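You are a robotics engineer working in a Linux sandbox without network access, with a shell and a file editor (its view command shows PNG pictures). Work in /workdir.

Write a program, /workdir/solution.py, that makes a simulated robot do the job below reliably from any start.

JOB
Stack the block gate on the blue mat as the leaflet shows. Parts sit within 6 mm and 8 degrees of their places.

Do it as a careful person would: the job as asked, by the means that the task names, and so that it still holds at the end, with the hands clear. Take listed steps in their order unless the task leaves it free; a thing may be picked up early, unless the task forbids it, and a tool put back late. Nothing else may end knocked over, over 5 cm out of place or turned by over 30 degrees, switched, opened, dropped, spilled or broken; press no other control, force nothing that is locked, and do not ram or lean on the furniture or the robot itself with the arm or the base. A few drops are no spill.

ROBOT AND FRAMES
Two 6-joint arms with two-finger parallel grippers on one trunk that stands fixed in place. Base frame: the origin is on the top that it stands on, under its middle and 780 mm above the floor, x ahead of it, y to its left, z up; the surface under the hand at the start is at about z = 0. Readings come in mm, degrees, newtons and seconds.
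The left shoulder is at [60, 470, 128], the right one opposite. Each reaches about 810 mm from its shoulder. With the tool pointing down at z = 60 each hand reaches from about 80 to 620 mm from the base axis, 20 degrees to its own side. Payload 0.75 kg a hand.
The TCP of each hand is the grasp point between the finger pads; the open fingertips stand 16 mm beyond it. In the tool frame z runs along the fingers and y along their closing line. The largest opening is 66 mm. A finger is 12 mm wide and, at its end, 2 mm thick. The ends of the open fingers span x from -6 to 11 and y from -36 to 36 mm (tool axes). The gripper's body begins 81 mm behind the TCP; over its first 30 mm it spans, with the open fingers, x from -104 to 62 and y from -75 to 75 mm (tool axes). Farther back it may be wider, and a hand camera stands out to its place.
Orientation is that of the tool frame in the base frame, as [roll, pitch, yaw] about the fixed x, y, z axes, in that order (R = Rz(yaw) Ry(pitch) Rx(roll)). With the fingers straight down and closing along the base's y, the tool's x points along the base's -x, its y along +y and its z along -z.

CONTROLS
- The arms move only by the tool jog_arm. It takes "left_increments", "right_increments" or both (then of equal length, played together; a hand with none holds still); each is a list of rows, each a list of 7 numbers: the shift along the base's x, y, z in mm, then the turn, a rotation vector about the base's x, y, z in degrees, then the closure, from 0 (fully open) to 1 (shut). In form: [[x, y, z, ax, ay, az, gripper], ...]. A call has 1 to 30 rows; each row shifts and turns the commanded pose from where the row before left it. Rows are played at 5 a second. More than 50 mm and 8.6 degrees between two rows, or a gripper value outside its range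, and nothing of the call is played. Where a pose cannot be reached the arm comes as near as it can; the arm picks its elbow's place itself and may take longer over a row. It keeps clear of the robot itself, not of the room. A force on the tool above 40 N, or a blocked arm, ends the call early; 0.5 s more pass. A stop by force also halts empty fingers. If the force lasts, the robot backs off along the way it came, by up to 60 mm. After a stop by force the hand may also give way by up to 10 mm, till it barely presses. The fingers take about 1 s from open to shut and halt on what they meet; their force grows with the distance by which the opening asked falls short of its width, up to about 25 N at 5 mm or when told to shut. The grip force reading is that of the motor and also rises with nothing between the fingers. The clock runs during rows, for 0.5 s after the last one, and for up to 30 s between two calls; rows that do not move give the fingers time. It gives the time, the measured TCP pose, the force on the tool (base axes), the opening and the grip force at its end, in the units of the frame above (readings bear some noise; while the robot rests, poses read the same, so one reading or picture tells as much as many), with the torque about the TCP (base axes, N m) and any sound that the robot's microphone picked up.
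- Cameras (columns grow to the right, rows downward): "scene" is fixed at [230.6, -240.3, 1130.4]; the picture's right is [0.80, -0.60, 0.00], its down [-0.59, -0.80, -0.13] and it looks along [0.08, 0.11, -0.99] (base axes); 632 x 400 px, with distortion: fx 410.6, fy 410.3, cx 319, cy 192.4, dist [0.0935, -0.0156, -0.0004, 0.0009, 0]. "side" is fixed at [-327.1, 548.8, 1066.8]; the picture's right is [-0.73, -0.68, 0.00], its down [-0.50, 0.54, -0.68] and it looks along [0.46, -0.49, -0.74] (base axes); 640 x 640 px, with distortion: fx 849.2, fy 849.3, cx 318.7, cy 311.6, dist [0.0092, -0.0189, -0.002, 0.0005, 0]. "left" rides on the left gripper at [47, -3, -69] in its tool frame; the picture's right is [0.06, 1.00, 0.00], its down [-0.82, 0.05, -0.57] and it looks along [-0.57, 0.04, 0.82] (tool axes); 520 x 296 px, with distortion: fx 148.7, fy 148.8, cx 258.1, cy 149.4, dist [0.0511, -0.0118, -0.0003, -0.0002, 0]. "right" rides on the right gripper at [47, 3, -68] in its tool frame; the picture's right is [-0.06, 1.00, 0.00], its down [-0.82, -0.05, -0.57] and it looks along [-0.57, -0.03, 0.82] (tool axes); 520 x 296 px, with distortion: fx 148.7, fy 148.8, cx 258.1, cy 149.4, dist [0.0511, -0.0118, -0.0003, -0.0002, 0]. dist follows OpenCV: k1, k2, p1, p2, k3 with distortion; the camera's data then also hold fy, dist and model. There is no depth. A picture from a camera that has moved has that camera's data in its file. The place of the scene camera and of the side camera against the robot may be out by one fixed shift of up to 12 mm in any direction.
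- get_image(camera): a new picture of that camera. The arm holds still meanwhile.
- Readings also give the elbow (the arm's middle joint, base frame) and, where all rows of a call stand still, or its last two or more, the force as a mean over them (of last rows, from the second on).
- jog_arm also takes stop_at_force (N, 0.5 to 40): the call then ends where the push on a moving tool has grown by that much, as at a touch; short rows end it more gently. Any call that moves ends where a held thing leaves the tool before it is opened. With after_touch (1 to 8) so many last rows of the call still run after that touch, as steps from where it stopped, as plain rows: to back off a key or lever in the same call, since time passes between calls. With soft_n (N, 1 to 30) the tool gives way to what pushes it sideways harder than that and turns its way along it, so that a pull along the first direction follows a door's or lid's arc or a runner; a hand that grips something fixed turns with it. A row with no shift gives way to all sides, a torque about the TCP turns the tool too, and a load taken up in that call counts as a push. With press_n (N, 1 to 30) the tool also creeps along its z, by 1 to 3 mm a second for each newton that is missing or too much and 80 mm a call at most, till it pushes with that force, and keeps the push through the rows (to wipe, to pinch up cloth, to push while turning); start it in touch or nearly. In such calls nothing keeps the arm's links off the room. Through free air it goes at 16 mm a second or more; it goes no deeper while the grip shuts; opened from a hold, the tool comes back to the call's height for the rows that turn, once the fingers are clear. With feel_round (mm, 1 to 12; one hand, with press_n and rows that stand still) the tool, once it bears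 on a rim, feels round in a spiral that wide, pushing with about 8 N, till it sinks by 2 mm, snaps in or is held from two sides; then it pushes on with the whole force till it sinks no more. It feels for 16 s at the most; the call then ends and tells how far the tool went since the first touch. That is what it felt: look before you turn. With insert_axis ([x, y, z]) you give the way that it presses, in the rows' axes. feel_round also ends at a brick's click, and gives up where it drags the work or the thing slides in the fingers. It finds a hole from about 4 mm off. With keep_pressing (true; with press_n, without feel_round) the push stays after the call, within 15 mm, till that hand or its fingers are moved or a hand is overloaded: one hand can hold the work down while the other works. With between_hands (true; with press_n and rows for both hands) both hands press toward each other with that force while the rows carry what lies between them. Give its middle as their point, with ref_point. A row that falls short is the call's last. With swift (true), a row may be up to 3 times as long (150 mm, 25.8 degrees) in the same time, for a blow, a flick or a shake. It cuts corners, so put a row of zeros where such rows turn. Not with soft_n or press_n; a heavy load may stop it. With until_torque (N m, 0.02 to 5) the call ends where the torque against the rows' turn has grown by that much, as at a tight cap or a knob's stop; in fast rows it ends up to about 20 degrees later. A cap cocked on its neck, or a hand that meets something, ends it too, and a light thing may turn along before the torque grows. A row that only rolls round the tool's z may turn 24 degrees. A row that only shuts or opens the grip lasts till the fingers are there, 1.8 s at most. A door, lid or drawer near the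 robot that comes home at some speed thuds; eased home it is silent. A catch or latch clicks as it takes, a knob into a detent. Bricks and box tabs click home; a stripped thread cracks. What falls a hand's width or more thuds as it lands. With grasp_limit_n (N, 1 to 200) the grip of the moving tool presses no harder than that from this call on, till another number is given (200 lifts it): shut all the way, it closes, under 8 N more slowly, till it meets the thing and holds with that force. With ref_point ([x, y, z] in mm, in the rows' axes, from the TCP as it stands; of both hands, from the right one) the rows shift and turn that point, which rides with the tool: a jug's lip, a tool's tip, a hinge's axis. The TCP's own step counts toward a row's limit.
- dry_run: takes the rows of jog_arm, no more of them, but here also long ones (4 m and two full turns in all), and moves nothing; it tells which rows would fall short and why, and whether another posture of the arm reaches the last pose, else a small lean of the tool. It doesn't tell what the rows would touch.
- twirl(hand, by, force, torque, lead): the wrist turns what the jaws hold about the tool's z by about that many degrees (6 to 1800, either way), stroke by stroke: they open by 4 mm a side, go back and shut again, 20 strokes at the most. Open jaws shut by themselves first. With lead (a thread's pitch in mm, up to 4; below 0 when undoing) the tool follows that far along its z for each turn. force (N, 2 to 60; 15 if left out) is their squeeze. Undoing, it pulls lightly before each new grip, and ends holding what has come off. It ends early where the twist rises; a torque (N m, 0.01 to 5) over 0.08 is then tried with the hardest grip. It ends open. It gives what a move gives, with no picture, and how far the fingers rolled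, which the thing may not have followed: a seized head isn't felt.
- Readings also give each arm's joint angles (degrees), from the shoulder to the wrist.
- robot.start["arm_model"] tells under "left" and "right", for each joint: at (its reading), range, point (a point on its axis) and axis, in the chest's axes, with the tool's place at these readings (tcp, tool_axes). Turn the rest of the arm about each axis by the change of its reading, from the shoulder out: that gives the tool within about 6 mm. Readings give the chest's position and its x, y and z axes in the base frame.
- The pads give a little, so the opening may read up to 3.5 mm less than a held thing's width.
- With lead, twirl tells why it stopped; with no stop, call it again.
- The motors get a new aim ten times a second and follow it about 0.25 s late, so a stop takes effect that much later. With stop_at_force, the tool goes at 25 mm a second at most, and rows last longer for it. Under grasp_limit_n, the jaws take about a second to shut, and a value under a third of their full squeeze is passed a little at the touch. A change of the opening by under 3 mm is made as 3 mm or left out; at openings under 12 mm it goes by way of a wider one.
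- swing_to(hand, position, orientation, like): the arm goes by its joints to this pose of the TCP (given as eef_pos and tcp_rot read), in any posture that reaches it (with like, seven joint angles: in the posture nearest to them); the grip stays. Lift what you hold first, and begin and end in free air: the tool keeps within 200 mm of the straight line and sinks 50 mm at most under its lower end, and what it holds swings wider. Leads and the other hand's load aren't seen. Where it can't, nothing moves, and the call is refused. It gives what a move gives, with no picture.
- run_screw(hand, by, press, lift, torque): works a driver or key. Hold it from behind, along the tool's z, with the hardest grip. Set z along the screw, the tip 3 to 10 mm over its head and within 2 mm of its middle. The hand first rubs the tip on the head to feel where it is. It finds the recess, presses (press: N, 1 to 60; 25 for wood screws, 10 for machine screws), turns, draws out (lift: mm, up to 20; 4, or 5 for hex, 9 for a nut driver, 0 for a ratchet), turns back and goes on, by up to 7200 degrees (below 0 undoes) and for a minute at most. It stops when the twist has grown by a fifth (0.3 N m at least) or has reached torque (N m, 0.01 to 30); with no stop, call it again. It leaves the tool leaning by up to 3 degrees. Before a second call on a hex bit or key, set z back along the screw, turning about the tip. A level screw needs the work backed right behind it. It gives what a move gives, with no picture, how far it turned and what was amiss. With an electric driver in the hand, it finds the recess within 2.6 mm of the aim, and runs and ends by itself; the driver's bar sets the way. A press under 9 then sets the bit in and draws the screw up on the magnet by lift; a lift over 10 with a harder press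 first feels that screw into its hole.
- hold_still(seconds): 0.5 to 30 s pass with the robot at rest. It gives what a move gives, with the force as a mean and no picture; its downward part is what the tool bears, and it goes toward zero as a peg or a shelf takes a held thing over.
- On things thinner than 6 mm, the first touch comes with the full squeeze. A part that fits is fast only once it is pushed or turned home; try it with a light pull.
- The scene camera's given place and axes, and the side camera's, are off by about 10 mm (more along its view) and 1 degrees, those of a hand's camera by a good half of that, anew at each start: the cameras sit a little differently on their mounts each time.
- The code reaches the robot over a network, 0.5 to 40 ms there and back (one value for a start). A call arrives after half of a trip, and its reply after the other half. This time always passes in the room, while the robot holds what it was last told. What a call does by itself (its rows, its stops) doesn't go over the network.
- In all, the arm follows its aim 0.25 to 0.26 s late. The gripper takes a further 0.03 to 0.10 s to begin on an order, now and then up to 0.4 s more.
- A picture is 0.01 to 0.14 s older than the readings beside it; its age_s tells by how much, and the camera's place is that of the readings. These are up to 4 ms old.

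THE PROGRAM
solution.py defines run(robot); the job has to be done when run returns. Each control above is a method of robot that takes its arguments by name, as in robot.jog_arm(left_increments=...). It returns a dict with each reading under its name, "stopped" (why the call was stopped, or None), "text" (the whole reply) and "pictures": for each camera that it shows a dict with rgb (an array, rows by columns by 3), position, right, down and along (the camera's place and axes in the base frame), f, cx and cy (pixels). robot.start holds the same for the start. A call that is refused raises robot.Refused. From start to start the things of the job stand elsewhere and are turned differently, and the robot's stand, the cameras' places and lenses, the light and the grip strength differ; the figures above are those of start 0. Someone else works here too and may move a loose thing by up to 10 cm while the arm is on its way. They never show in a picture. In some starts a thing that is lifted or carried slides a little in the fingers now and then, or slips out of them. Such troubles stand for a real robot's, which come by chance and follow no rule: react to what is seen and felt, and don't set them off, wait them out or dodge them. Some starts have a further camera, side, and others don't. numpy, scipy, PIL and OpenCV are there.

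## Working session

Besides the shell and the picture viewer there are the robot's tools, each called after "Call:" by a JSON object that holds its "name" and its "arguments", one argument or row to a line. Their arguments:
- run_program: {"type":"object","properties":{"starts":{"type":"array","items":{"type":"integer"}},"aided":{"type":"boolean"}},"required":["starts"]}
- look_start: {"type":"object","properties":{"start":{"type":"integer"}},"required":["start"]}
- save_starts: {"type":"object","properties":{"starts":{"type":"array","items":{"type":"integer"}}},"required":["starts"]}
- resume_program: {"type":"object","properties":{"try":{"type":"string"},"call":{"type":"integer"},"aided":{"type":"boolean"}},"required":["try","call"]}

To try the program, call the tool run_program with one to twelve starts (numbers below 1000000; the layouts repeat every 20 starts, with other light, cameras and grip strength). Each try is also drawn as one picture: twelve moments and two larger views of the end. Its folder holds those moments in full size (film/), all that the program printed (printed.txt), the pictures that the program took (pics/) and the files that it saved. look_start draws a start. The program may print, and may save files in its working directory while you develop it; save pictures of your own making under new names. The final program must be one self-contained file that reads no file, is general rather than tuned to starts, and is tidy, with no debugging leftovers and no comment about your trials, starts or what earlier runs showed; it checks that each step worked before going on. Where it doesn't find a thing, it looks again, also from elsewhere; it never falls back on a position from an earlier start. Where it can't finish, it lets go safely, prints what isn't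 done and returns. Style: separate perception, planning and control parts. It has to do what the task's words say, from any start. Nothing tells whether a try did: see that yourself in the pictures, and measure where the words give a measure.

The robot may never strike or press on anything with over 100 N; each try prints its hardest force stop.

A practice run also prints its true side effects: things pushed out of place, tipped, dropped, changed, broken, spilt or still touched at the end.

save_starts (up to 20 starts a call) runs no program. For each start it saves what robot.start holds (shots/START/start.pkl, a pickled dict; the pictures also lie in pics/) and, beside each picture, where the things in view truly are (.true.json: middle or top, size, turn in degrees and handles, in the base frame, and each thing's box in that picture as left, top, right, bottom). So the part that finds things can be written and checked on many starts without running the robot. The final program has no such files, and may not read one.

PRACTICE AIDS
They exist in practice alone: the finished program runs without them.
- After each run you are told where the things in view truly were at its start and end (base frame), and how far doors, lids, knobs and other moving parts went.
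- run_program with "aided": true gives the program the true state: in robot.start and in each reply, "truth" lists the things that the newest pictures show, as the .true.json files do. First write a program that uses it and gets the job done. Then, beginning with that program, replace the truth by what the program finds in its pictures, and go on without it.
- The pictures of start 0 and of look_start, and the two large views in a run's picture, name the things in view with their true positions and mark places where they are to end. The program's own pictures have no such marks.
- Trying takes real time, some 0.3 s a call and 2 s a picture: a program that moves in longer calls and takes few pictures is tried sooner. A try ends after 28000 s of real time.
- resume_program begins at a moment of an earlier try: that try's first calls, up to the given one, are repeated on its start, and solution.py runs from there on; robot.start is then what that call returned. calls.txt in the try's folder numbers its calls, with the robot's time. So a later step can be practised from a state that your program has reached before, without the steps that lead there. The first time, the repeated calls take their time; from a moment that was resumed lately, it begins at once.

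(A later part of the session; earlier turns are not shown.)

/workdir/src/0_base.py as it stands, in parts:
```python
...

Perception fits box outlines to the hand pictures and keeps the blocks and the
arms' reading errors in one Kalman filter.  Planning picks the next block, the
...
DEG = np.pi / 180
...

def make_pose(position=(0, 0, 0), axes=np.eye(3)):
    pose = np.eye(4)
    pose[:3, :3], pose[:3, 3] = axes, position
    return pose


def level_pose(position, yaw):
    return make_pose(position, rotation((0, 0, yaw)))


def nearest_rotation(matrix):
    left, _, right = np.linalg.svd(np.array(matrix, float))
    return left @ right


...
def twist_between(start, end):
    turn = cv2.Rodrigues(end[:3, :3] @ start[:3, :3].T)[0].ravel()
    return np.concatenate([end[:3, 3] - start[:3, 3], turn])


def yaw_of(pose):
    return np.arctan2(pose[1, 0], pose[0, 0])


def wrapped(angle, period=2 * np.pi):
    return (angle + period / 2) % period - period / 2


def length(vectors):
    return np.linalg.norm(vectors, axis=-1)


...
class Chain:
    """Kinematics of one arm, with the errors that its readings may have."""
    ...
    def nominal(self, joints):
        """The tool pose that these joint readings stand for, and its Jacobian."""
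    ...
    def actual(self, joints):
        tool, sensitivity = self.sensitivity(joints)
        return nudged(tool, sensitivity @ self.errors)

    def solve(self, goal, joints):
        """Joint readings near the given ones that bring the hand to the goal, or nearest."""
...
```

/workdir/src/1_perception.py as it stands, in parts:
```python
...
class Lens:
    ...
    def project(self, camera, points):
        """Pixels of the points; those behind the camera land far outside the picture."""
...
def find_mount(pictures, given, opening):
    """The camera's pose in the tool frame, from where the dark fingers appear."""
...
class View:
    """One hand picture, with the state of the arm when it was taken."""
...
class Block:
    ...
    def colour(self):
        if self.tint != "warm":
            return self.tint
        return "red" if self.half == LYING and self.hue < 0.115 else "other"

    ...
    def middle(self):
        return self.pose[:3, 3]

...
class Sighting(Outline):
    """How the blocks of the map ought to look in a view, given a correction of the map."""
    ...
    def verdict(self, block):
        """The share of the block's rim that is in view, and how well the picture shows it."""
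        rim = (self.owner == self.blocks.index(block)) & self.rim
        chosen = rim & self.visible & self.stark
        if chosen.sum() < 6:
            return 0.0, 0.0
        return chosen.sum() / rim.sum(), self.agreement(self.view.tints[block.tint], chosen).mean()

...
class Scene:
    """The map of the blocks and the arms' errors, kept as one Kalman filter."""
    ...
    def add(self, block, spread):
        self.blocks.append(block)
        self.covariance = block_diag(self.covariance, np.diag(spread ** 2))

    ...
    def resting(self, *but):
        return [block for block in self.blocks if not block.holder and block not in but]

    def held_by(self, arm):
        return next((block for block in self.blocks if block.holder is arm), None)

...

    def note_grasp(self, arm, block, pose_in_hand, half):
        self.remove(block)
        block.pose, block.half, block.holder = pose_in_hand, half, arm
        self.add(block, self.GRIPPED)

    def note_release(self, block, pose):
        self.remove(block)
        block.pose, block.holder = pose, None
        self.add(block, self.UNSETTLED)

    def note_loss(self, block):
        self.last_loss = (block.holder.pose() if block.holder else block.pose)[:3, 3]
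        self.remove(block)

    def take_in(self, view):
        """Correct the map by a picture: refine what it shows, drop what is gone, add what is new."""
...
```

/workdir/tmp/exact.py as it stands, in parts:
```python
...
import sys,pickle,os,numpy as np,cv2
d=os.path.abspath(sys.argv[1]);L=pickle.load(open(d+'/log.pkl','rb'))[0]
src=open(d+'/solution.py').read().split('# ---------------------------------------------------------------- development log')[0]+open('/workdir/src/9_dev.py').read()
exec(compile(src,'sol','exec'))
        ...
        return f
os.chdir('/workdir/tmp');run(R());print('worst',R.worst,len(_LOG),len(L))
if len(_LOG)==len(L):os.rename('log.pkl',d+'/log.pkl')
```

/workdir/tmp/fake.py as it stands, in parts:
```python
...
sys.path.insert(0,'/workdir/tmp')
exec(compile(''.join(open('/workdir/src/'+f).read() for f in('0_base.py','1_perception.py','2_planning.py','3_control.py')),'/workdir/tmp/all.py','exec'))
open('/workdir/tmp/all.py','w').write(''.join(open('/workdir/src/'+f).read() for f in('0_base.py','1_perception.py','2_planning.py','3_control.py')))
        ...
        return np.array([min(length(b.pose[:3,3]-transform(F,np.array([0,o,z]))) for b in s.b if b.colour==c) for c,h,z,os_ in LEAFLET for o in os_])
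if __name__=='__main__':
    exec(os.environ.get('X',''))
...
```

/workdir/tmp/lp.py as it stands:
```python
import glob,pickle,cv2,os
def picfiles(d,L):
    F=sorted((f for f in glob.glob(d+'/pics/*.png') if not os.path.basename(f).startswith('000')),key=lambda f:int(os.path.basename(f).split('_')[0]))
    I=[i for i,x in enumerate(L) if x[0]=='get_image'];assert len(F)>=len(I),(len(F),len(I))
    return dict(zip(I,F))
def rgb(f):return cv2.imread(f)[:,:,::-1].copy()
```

```bash
cd /workdir; export OMP_NUM_THREADS=1 OPENBLAS_NUM_THREADS=1; cat > tmp/rp.py <<'E'
import sys,pickle,time,os
sys.path.insert(0,'/workdir/tmp')
SRC=''.join(open('/workdir/src/'+f).read() for f in('0_base.py','1_perception.py','2_planning.py'))
open('/workdir/tmp/all2.py','w').write(SRC);exec(compile(SRC,'/workdir/tmp/all2.py','exec'))
import lp
np.set_printoptions(suppress=True,linewidth=200,precision=1)
class A:
    def __init__(s,st,side):s.chain=Chain(st,side);s.side=side;s.joints=None
    def pose(s):return s.chain.actual(s.joints)
def draw(scene,v,k=1.5):
    im=cv2.resize(v.rgb.astype(np.uint8)[:,:,::-1],None,fx=k,fy=k,interpolation=cv2.INTER_CUBIC)
    if scene.blocks:
        S=Sighting(scene,v,np.zeros(len(scene.covariance)))
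        for u,st in zip(S.pixels[S.visible],S.stark[S.visible]):cv2.circle(im,tuple(((u+.5)*k*16-8).astype(int).tolist()),12,(0,255,255) if st else (255,255,255),-1,cv2.LINE_AA,4)
        for b in scene.blocks:
            sh,sco=S.verdict(b)
            if sh>0:
                u=v.lens.project(S.camera,S.poses[scene.blocks.index(b),:3,3]);cv2.putText(im,'%d/%d'%(sh*10,sco*100),tuple((u*k+(14,-10)).astype(int).tolist()),0,.42,(255,255,255),1,cv2.LINE_AA)
    return im
def tr(L,i):
    while 'truth' not in L[i][2] and i>0:i-=1
    return [t for t in L[i][2].get('truth',[]) if 'block' in t['name'] and 'size' in t]
def replay(d,show=(),verbose=True,hook=None):
    L,E,T=pickle.load(open(d+'/log.pkl','rb'));PF=lp.picfiles(d,L);st=L[0][2]
    arms={k:A(st,k) for k in('left','right')};sc=Scene(list(arms.values()));ims=[];rel=[];ev=[]
    pic=lambda i,side:dict(L[i][2]['pictures'][side],rgb=lp.rgb(PF[i]))
    V=[x for x in T if x[0]=='take_in']
    for a in arms.values():
        own=[x for x in V if x[2][1]==a.side];own=[x[2] for x in own if x[1]==own[0][1]]
        if not own:continue
        P=[pic(x[0],a.side) for x in own];p=P[-1]
        given=np.linalg.inv(a.chain.nominal(own[-1][2])[0])@make_pose(p['position'],nearest_rotation([p['right'],p['down'],p['along']]).T)
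        a.mount=find_mount(P,given,own[-1][3])
    anchor=lambda:min((b for b in sc.resting() if b.colour=='green' and b.foot==0),key=lambda b:length(b.middle-(300,12,15)))
    for op,n,x in T:
        if op=='take_in':
            i,side,q,w=x;a=arms[side];a.joints=q;v=View(pic(i,side),a,q,w);n0=list(sc.blocks);sc.take_in(v)
            for b in n0:
                if b not in sc.blocks:ev.append('%d:-%s%s'%(i,b.colour[0],b.middle.round().astype(int).tolist()))
            for b in sc.blocks:
                if b not in n0 and n>i+1 and False or b not in n0 and i>38:ev.append('%d:+%s%s'%(i,b.colour[0],b.middle.round().astype(int).tolist()))
            if i in show:ims.append(draw(sc,v));cv2.putText(ims[-1],str(i),(5,20),0,.6,(0,0,255),2)
            if hook:hook(i,sc,v,L)
        elif op=='note_grasp':
            side,tint,p,h=x;a=arms[side];w=(a.pose()@p)[:3,3];c=[b for b in sc.resting() if b.tint==tint and length(b.middle[:2]-w[:2])<60]
            if not c:ev.append('%d:NOGRASP'%n);c=[Block(tint,h,p)];sc.add(c[0],Scene.FOUND)
            sc.note_grasp(a,min(c,key=lambda b:length(b.middle[:2]-w[:2])),p,h)
        elif op=='note_release':
            side,q,z=x;a=arms[side];a.joints=q;b=sc.held_by(a);P=a.pose()@b.pose;TT=tr(L,n-1)
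            if TT:
                t=min(TT,key=lambda t:length(t['centre']-P[:3,3]));an=anchor();ta=[u for u in TT if u['name']=='green block' and length(np.array(u['centre'])-(300,12,15))<50]
                if ta and an is not b:
                    e=(P[:3,3]-an.middle)-(np.array(t['centre'])-ta[0]['centre']);ey=wrapped(yaw_of(P)-yaw_of(an.pose)-(t['yaw']-ta[0]['yaw'])*DEG,np.pi/2)/DEG
                    rel.append((side=='right',z,*e,ey))
            sc.note_release(b,level_pose((*P[:2,3],z),yaw_of(P)))
        elif op=='note_loss' and x:
            if sc.held_by(arms[x]):sc.note_loss(sc.held_by(arms[x]))
    rel=np.array(rel)
    if verbose:
        print(d,' '.join(ev).replace(', ',','))
        for k in(0,1):
            r=rel[rel[:,0]==k] if len(rel) else []
            if len(r):print('  ','LR'[k],'dx',r[:,2],'dy',r[:,3],'dz',r[:,4],'yaw',r[:,5].round())
    return sc,ims,rel
if __name__=='__main__':
    exec(os.environ.get('X',''))
    show=eval(os.environ.get('S','()'));R=[]
    for d in sys.argv[1:]:
        sc,ims,rel=replay(d,show,not os.environ.get('Q'));R+=list(rel)
    if R:R=np.array(R);print('rms',np.sqrt((R[:,2:]**2).mean(0)).round(2).tolist(),'max',np.abs(R[:,2:]).max(0))
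    if ims:
        ims+=[ims[0]*0]*(len(ims)%2);cv2.imwrite('/workdir/tmp/a.png',np.vstack([np.hstack(ims[i:i+2]) for i in range(0,len(ims),2)]))
E
python3 tmp/rp.py runs/007_*
```

```text
runs/007_start0 10:-b[340,229,15] 29:-o[294,-264,15] 240:+o[298,-228,15]
   L dx [59.9 59.7  1.7  1.3  1.2  1.5] dy [-218.9 -218.4  -79.8  -79.5  -78.9  -79.6] dz [-0.4 -0.  -0.5 -0.5 -0.4 -0.2] yaw [-5. -5.  0.  0.  0.  0.]
   R dx [60.3  1.3  0.7  0.8  1.7  1.   0.5] dy [-217.6  -78.6  -78.9  -78.9  -78.9  -78.6  -78.6] dz [-0.   0.8 -0.5 -0.2 -0.2  0.3  0.2] yaw [-5.  0.  0.  0. -0.  0.  0.]
runs/007_start1 244:+o[299,-223,15]
   L dx [47.9 47.6  5.6  4.8  4.3  5.4] dy [-222.8 -223.3   78.4   79.2   79.2   78.6] dz [-0.2 -0.5  0.3 -0.  -0.4  0.3] yaw [-5. -5.  0. -0. -0. -0.]
   R dx [48.7 -1.9  5.5  5.4  4.7  4.8  5.5] dy [-222.2  -78.1   79.    79.1   79.4   79.7   79.7] dz [-0.3  0.1 -1.1 -0.3  0.3  0.1 -0.3] yaw [-5. -0.  0. -1. -0. -0. -0.]
runs/007_start12 16:-o[431,237,15] 276:+o[298,-224,15] 316:-o[298,-224,15] 349:+o[297,-231,15] 354:-p[298,44,135] 357:+p[298,44,135]
   L dx [ 6.2  5.9  6.  -6.3 -5.3 -4.5 -4.9] dy [-329.3 -329.9 -330.2  -79.   -79.2  -78.2  -78.1] dz [-0.6 -1.  -0.5 -0.  -0.1 -0.7 -0.2] yaw [-34. -34. -34.  -1.  -1.  -1.  -1.]
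   R dx [ 6.3 -6.4 -6.4 -5.9 -6.2 -6.4 -4.9] dy [-328.   -77.2  -78.5  -78.4  -78.4  -78.4  -78. ] dz [-1.3 -0.3 -0.9  0.  -0.5 -0.6 -0.4] yaw [-34.  -1.  -1.  -1.  -1.  -1.  -1.]
runs/007_start6 27:-o[290,-146,30] 31:-g[302,1,15] 36:-g[300,27,15] 39:-g[301,0,15] 39:+g[304,18,15] 42:-g[304,18,15] 42:+g[302,4,15] 45:-g[302,4,15] 45:+g[306,18,15] 85:+r[278,-267,15] 142:-r[278,-268,15] 166:+r[279,-268,15] 329:+o[299,-223,15] 402:-p[305,74,135] 405:+p[305,74,135]
   L dx [24.1  0.5  0.5  0.8  0.9  1.1  0.9] dy [-212.3    0.3   -0.4   -0.7    0.5    0.2    0.4] dz [-0.5 -0.8  0.2 -0.2 -0.2 -0.7  1.1] yaw [-4.  1.  0.  0.  1.  1. -0.]
   R dx [ 0.   0.1  0.7 -0.1  0.1  0.9 -0.1] dy [1.6 1.1 0.8 0.5 0.7 0.7 1.2] dz [-1.1 -0.6  0.4  0.8  0.2 -0.3  0.3] yaw [1. 1. 1. 1. 0. 1. 0.]
rms [18.78, 133.13, 0.52, 9.38] max [ 60.3 330.2   1.3  33.9]
```

```bash
cd /workdir; cat > tmp/mv.py <<'E'
import sys,pickle,numpy as np
exec(open('src/0_base.py').read())
np.set_printoptions(suppress=True,linewidth=200,precision=1)
R=[]
for d in sys.argv[1:]:
    L,E,T=pickle.load(open(d+'/log.pkl','rb'));last={}
    for n,name,e in E:
        if name=='move':
            m=twist_between(e['goal'],e['hand']);p=last.get(e['side']);last[e['side']]=e['hand']
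            if p is None:continue
            w=twist_between(p,e['goal']);k=e['k']
            kind='final' if k.get('learn')==False else 'small' if length(w[:3])<8 else 'down' if w[2]<0 and length(w[:2])<8 else 'up' if length(w[:2])<8 else 'in' if k.get('pace')==25 else 'far'
            R.append((kind,e['side'],m,w))
for kind in('far','in','down','up','small','final'):
    for side in('left','right'):
        M=np.array([r[2] for r in R if r[:2]==(kind,side)]);M[:,3:]/=DEG
        print(kind,side,len(M),'mean',M.mean(0),'sd',M.std(0),'maxxy %.1f'%length(M[:,:2]).max(),'z range %.1f %.1f'%(M[:,2].min(),M[:,2].max()))
E
python3 tmp/mv.py runs/007_*
```

```text
far left 123 mean [-0.2 -0.3 -0.5  0.   0.1 -0. ] sd [1.4 1.4 2.  0.3 0.3 0.2] maxxy 5.3 z range -5.1 7.4
far right 132 mean [-0.1  0.3 -0.4 -0.1  0.1  0.1] sd [1.6 1.3 1.9 0.2 0.3 0.2] maxxy 4.5 z range -5.5 4.8
in left 26 mean [ 0.   0.5 -1.6  0.2  0.   0. ] sd [1.3 0.9 1.5 0.2 0.2 0.2] maxxy 2.9 z range -4.6 1.3
in right 28 mean [-0.1 -0.5 -2.1 -0.1  0.  -0.1] sd [1.  0.9 1.9 0.3 0.2 0.2] maxxy 3.1 z range -8.1 0.9
down left 66 mean [ 0.2 -0.3  0.6 -0.1 -0.1 -0. ] sd [0.9 1.  1.3 0.2 0.1 0.2] maxxy 2.7 z range -1.8 3.8
down right 74 mean [ 0.2 -0.1  0.2  0.  -0.   0. ] sd [1.2 0.9 1.9 0.2 0.3 0.1] maxxy 3.9 z range -4.1 3.9
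up left 53 mean [-0.1 -0.1  0.4 -0.  -0.   0. ] sd [1.  1.  2.1 0.2 0.2 0.2] maxxy 3.0 z range -4.3 5.2
up right 57 mean [0.1 0.3 0.9 0.1 0.  0. ] sd [0.9 0.7 2.5 0.2 0.3 0.2] maxxy 3.1 z range -7.0 5.3
small left 86 mean [ 0.1  0.1  0.2 -0.  -0.   0. ] sd [1.  0.9 1.8 0.3 0.2 0.2] maxxy 3.8 z range -3.8 6.1
small right 92 mean [-0.  -0.   0.4  0.  -0.   0. ] sd [0.9 0.9 2.3 0.2 0.2 0.2] maxxy 2.9 z range -5.9 7.9
final left 30 mean [-0.  -0.3  1.3 -0.2 -0.1 -0. ] sd [0.5 0.8 0.8 0.2 0.1 0.1] maxxy 2.3 z range 0.3 3.0
final right 29 mean [ 0.2  0.3  1.   0.1 -0.1 -0. ] sd [0.8 0.8 0.6 0.2 0.2 0.2] maxxy 2.3 z range -0.3 2.6
```

```bash
cd /workdir; export OMP_NUM_THREADS=1 OPENBLAS_NUM_THREADS=1; sed -i 's/b.foot==0/b.foot<1/' tmp/rp.py; python3 tmp/rp.py runs/007_* | grep -v runs; cat > tmp/jl.py <<'E'
import sys,pickle,numpy as np
exec(open('src/0_base.py').read())
np.set_printoptions(suppress=True,linewidth=220,precision=2)
d=sys.argv[1];side=sys.argv[2];a,b=map(int,sys.argv[3:5])
L,E,T=pickle.load(open(d+'/log.pkl','rb'));C=Chain(L[0][2],side);pq=None
for n,name,e in E:
    if name=='move' and e['side']==side:
        qc=C.solve(e['aim'],e['q']);m=twist_between(e['goal'],e['hand'])
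        if pq is not None and a<=n<=b:
            print(n,'dc',((qc-pc)/DEG)[[0,1,2,4]],'dq',((e['q']-pq)/DEG)[[0,1,2,4]],'lag',((qc-e['q'])/DEG)[[0,1,2,4]],'dir',e['dir'][[0,1,2,4]].round(1),'miss',m[:3].round(1))
        pq,pc=e['q'],qc
E
python3 tmp/jl.py runs/007_start12 right 60 165
```

```text
   L dx [0.4 0.  0.8 0.3 0.2 0.5] dy [ 0.   0.5 -0.2  0.1  0.8  0. ] dz [-0.4 -0.  -0.5 -0.5 -0.4 -0.2] yaw [-0. -0. -0. -0. -0.  0.]
   R dx [ 0.6  0.4 -0.2 -0.1  0.7  0.1 -0.4] dy [1.2 1.  0.8 0.7 0.7 1.  1.1] dz [-0.   0.8 -0.5 -0.2 -0.2  0.3  0.2] yaw [ 0.  0.  0. -0. -0.  0.  0.]
   L dx [-0.2 -0.4  0.5 -0.3 -0.7  0.4] dy [-0.4 -1.1 -1.1 -0.2 -0.2 -0.8] dz [-0.2 -0.5  0.3 -0.  -0.4  0.3] yaw [-0.  0. -0. -0. -0. -0.]
   R dx [ 0.6  0.8  0.4  0.3 -0.4 -0.3  0.5] dy [ 0.1  0.2 -0.4 -0.2 -0.   0.3  0.2] dz [-0.3  0.1 -1.1 -0.3  0.3  0.1 -0.3] yaw [-0. -0.  0. -0. -0. -0. -0.]
   L dx [-0.3 -0.6 -0.5 -0.7  0.3  1.   0.6] dy [ 0.6 -0.1 -0.2  0.3  0.2  1.1  1.3] dz [-0.6 -1.  -0.5 -0.  -0.1 -0.7 -0.2] yaw [-0. -0. -0.  0. -0. -1. -0.]
   R dx [-0.2 -0.8 -0.8 -0.3 -0.7 -0.9  0.6] dy [1.9 2.2 0.8 1.  1.  1.  1.4] dz [-1.3 -0.3 -0.9  0.  -0.5 -0.6 -0.4] yaw [-0. -0.  0.  0.  0. -0.  0.]
   L dx [24.1  0.5  0.5  0.8  0.9  1.1  0.9] dy [-212.3    0.3   -0.4   -0.7    0.5    0.2    0.4] dz [-0.5 -0.8  0.2 -0.2 -0.2 -0.7  1.1] yaw [-4.  1.  0.  0.  1.  1. -0.]
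   R dx [ 0.   0.1  0.7 -0.1  0.1  0.9 -0.1] dy [1.6 1.1 0.8 0.5 0.7 0.7 1.2] dz [-1.1 -0.6  0.4  0.8  0.2 -0.3  0.3] yaw [1. 1. 1. 1. 0. 1. 0.]
rms [3.32, 28.91, 0.52, 0.7] max [ 24.1 212.3   1.3   4.2]
60 dc [  6.61  31.25 -11.38 -20.51] dq [  6.39  30.77 -10.72 -20.56] lag [ 0.32 -0.16 -0.85  0.11] dir [ 1.  1. -1. -1.] miss [ 2.3 -2.2  1.3]
62 dc [-0.14  3.14  4.26 -6.71] dq [ 0.09  3.11  3.09 -5.94] lag [ 0.08 -0.12  0.33 -0.67] dir [ 1.  1.  1. -1.] miss [ 2.5 -0.9  3.6]
64 dc [ 0.15  3.54  2.96 -6.46] dq [ 0.07  3.59  3.11 -6.89] lag [ 0.17 -0.18  0.19 -0.23] dir [ 1.  1.  1. -1.] miss [1.2 0.1 0.2]
66 dc [-0.04 -5.22 -3.96  7.06] dq [ 0.01 -3.56 -3.04  6.72] lag [ 0.11 -1.83 -0.73  0.1 ] dir [ 1. -1. -1.  1.] miss [ 0.4  0.6 -1.5]
68 dc [19.98  0.26 -0.68  2.79] dq [20.08 -1.05 -1.84  3.29] lag [ 0.01 -0.53  0.43 -0.4 ] dir [ 1.  1.  1. -1.] miss [-0.   1.  -1.2]
70 dc [  5.47  15.43 -23.64   8.08] dq [  5.35  15.08 -22.19   7.51] lag [ 0.14 -0.18 -1.02  0.17] dir [ 1.  1. -1.  1.] miss [-0.2 -0.7  0.8]
72 dc [-0.18  2.69  4.45 -6.46] dq [-0.02  2.77  3.51 -6.  ] lag [-0.02 -0.25 -0.09 -0.29] dir [ 0.3  1.   1.  -1. ] miss [-1.1 -1.9 -2.1]
74 dc [-0.27  0.04  0.03 -0.58] dq [-0.01  0.06  0.22 -0.77] lag [-0.28 -0.27 -0.27 -0.1 ] dir [-0.9  1.   0.8 -1. ] miss [ 0.  -0.6 -1.2]
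75 dc [-0.02  0.49  0.48 -0.73] dq [-0.15  0.27  0.59 -0.92] lag [-0.15 -0.05 -0.38  0.08] dir [-1.  1.  1. -1.] miss [-0.  -1.3 -0.3]
77 dc [ 0.03 -5.59 -4.07  6.88] dq [-0.03 -3.59 -3.74  7.08] lag [-0.08 -2.05 -0.7  -0.11] dir [-0.2 -1.  -1.   1. ] miss [0.8 0.3 3.4]
79 dc [-31.63 -46.4   32.22  16.28] dq [-31.5  -47.36  31.68  15.92] lag [-0.21 -1.08 -0.16  0.25] dir [-1. -1.  1.  1.] miss [ 0.8  0.6 -3.1]
127 dc [-16.15  49.66 -40.12  -9.84] dq [-16.1   48.81 -39.22  -9.8 ] lag [-0.25 -0.23 -1.06  0.22] dir [-1.  1. -1.  1.] miss [-1.1 -0.3 -1.3]
129 dc [ 0.13  2.17  4.54 -6.25] dq [-0.09  2.18  3.76 -5.83] lag [-0.03 -0.24 -0.28 -0.21] dir [-0.4  1.   1.  -1. ] miss [-0.7 -1.6 -0.8]
131 dc [ 0.24  2.52  2.8  -5.51] dq [ 0.12  2.3   3.19 -6.  ] lag [ 0.08 -0.02 -0.67  0.29] dir [ 1.  1.  1. -1.] miss [-0.5  0.3 -0.3]
133 dc [ 0.02 -5.36 -3.26  5.87] dq [ 0.12 -3.49 -2.98  6.2 ] lag [-0.01 -1.89 -0.95 -0.04] dir [ 0.8 -1.  -1.   1. ] miss [-1.2  0.9  4.8]
135 dc [ 40.   -20.57  33.29  -9.9 ] dq [ 39.94 -22.59  32.63  -9.69] lag [ 0.05  0.12 -0.29 -0.25] dir [ 1.  1.  1. -1.] miss [-0.1  0.4  2.5]
137 dc [  5.45  12.96 -17.33   2.77] dq [  5.56  13.14 -16.55   2.3 ] lag [-0.07 -0.07 -1.07  0.21] dir [ 1.  1. -1.  1.] miss [-1.9  0.6 -1.8]
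139 dc [-0.35 -0.53 -0.31  0.36] dq [ 0.   -0.   -0.57  0.62] lag [-0.42 -0.6  -0.82 -0.05] dir [-1.   0.4 -1.   1. ] miss [-0.5  0.7  0.8]
140 dc [-0.11  3.69  3.56 -6.34] dq [-0.33  3.02  3.07 -6.33] lag [-0.19  0.07 -0.34 -0.07] dir [-1.  1.  1. -1.] miss [ 1.6 -0.3  0.9]
142 dc [ 0.6   0.89 -1.34  0.2 ] dq [ 0.35  1.21 -0.62 -0.02] lag [ 0.05 -0.24 -1.06  0.15] dir [ 1.  1. -1.  1.] miss [-0.3 -1.1 -3. ]
143 dc [ 0.04 -1.66  0.   -0.41] dq [ 0.03 -0.13 -0.08 -0.36] lag [ 0.05 -1.78 -0.97  0.1 ] dir [ 1. -1. -1. -1.] miss [0.3 0.9 0.4]
144 dc [-0.    1.74  0.72  0.  ] dq [0.   0.39 0.04 0.1 ] lag [ 0.05 -0.42 -0.3   0.01] dir [ 1.   1.   1.  -0.1] miss [-0.4 -0.3 -1.9]
145 dc [ 0.    0.09  0.21 -0.49] dq [ 0.07  0.08 -0.04 -0.31] lag [-0.02 -0.41 -0.05 -0.17] dir [ 1.  1.  1. -1.] miss [0.  0.9 0.7]
147 dc [ 0.04 -5.15 -4.29  7.36] dq [ 0.07 -3.95 -3.3   7.1 ] lag [-0.06 -1.61 -1.03  0.09] dir [ 0.9 -1.  -1.   1. ] miss [-1.1  0.7  1.3]
149 dc [-29.9  -40.16  20.65  22.31] dq [-29.49 -40.88  20.19  22.57] lag [-0.47 -0.9  -0.56 -0.17] dir [-1.  -1.  -0.5  1. ] miss [ 0.5  1.1 -0.8]
```

```bash
cd /workdir; export OMP_NUM_THREADS=1 OPENBLAS_NUM_THREADS=1; cat > tmp/jl2.py <<'E'
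import sys,pickle,numpy as np
exec(open('src/0_base.py').read())
np.set_printoptions(suppress=True,linewidth=220,precision=2)
R=[]
for r,d in enumerate(sys.argv[1:]):
  L,E,T=pickle.load(open(d+'/log.pkl','rb'))
  for s,side in enumerate(('left','right')):
    C=Chain(L[0][2],side);pq=None
    for n,name,e in E:
        if name=='move' and e['side']==side:
            qc=C.solve(e['aim'],e['q']);T_,J=C.nominal(e['q'])
            if pq is not None and e['k'].get('learn',True):
                R.append(dict(run=2*r+s,lag=(qc-e['q'])/DEG,dq=(e['q']-pq)/DEG,dir=e['dir'],J=J,q=e['q'],lever=length(T_[:2,3]-C.shoulder[:2])))
            pq=e['q']
pickle.dump(R,open('tmp/jl.pkl','wb'))
for j in range(6):
    for sg in(-1,1):
        out=''
        for lo,hi in((.08,.6),(.6,2),(2,8),(8,200)):
            S=[x for x in R if x['dir'][j]==sg and lo<sg*x['dq'][j]<=hi]
            if len(S)<8:out+=' | %24s'%'';continue
            y=np.array([x['lag'][j] for x in S]);X=np.array([[1,(x['lever']-400)/100] for x in S]);c=np.linalg.lstsq(X,y,rcond=None)[0]
            out+=' | n%3d %5.2f %5.2f sd %.2f'%(len(S),*c,(y-X@c).std())
        print(j,'%2d'%sg,out)
for j in (1,2):
  for sg in(-1,1):
    out=[]
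    for run in range(2*len(sys.argv[1:])):
        S=[x for x in R if x['dir'][j]==sg and .08<sg*x['dq'][j] and x['run']==run];y=np.array([x['lag'][j] for x in S]);X=np.array([[1,(x['lever']-400)/100] for x in S]);c=np.linalg.lstsq(X,y,rcond=None)[0];r=y-X@c
        out.append('%.2f/%.2f/%.2f/ac%.1f'%(*c,r.std(),np.corrcoef(r[1:],r[:-1])[0,1]))
    print(j,sg,*out)
E
python3 tmp/jl2.py runs/007_*
```

```text
0 -1  | n 76 -0.16 -0.01 sd 0.14 | n 10 -0.19  0.20 sd 0.19 | n 13 -0.16  0.17 sd 0.11 | n 34 -0.10  0.07 sd 0.22
0  1  | n 99  0.12  0.01 sd 0.13 |                          | n 59  0.04  0.08 sd 0.14 | n 80  0.08  0.00 sd 0.19
1 -1  | n 25 -1.75 -0.39 sd 0.26 | n 29 -1.66 -0.34 sd 0.24 | n 90 -1.57 -0.38 sd 0.18 | n 40 -1.50 -0.44 sd 0.24
1  1  | n 83 -0.24 -0.06 sd 0.22 | n 56 -0.31 -0.03 sd 0.25 | n124 -0.18 -0.11 sd 0.20 | n130 -0.24 -0.04 sd 0.23
2 -1  | n 27 -0.87 -0.03 sd 0.35 | n 21 -0.84  0.01 sd 0.33 | n103 -0.79 -0.01 sd 0.24 | n132 -0.79 -0.08 sd 0.47
2  1  | n 65  0.04 -0.00 sd 0.38 | n 42 -0.19  0.07 sd 0.37 | n129 -0.01 -0.10 sd 0.28 | n 73 -0.17 -0.11 sd 0.27
3 -1  | n140 -0.01 -0.02 sd 0.14 | n 45 -0.09  0.02 sd 0.18 | n 26 -0.02  0.06 sd 0.23 |                         
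3  1  | n117  0.10  0.04 sd 0.14 | n 44  0.16  0.05 sd 0.18 |                          |                         
4 -1  | n 54 -0.28  0.02 sd 0.28 | n 60 -0.05 -0.15 sd 0.25 | n138 -0.21  0.02 sd 0.28 | n 54 -0.26  0.02 sd 0.24
4  1  | n 21  0.24 -0.09 sd 0.25 | n 28  0.15 -0.07 sd 0.29 | n123  0.12 -0.01 sd 0.27 | n 93  0.07 -0.02 sd 0.32
5 -1  | n 96 -0.12  0.00 sd 0.19 | n 36 -0.08 -0.06 sd 0.28 | n 19 -0.10  0.08 sd 0.29 | n 30 -0.16  0.10 sd 0.26
5  1  | n121  0.09  0.01 sd 0.23 | n 39  0.11  0.00 sd 0.29 | n 54  0.01  0.10 sd 0.27 | n 59  0.02  0.12 sd 0.29
1 -1 -1.62/-0.45/0.13/ac-0.1 -1.53/-0.45/0.11/ac0.1 -1.53/-0.42/0.21/ac0.0 -1.56/-0.43/0.16/ac-0.3 -1.73/-0.50/0.17/ac0.1 -1.48/-0.37/0.23/ac0.0 -1.74/-0.52/0.28/ac0.1 -1.46/-0.43/0.24/ac0.0
1 1 -0.14/-0.10/0.12/ac0.2 -0.26/-0.14/0.18/ac0.1 -0.15/-0.13/0.19/ac0.3 -0.21/-0.11/0.20/ac0.2 -0.29/-0.15/0.20/ac0.3 -0.11/-0.06/0.24/ac0.3 -0.36/-0.15/0.17/ac0.2 -0.02/-0.11/0.19/ac0.1
2 -1 -0.99/-0.10/0.23/ac0.3 -0.82/-0.04/0.29/ac0.1 -0.88/-0.12/0.21/ac-0.1 -0.80/0.04/0.37/ac-0.0 -0.86/0.12/0.35/ac0.2 -0.83/-0.12/0.44/ac-0.1 -0.53/0.14/0.36/ac-0.0 -0.88/-0.11/0.38/ac-0.1
2 1 -0.06/-0.02/0.16/ac-0.1 -0.01/-0.02/0.26/ac0.3 -0.12/-0.13/0.21/ac0.2 -0.12/0.06/0.31/ac0.4 0.00/-0.02/0.26/ac0.1 -0.12/-0.15/0.30/ac0.4 0.27/0.08/0.38/ac0.3 -0.09/-0.03/0.37/ac0.1
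```

```bash
cd /workdir; export OMP_NUM_THREADS=1 OPENBLAS_NUM_THREADS=1; S='(18,27,29,31,142,402)' python3 tmp/rp.py runs/007_start6 >/dev/null
```

```text
(no output)
```

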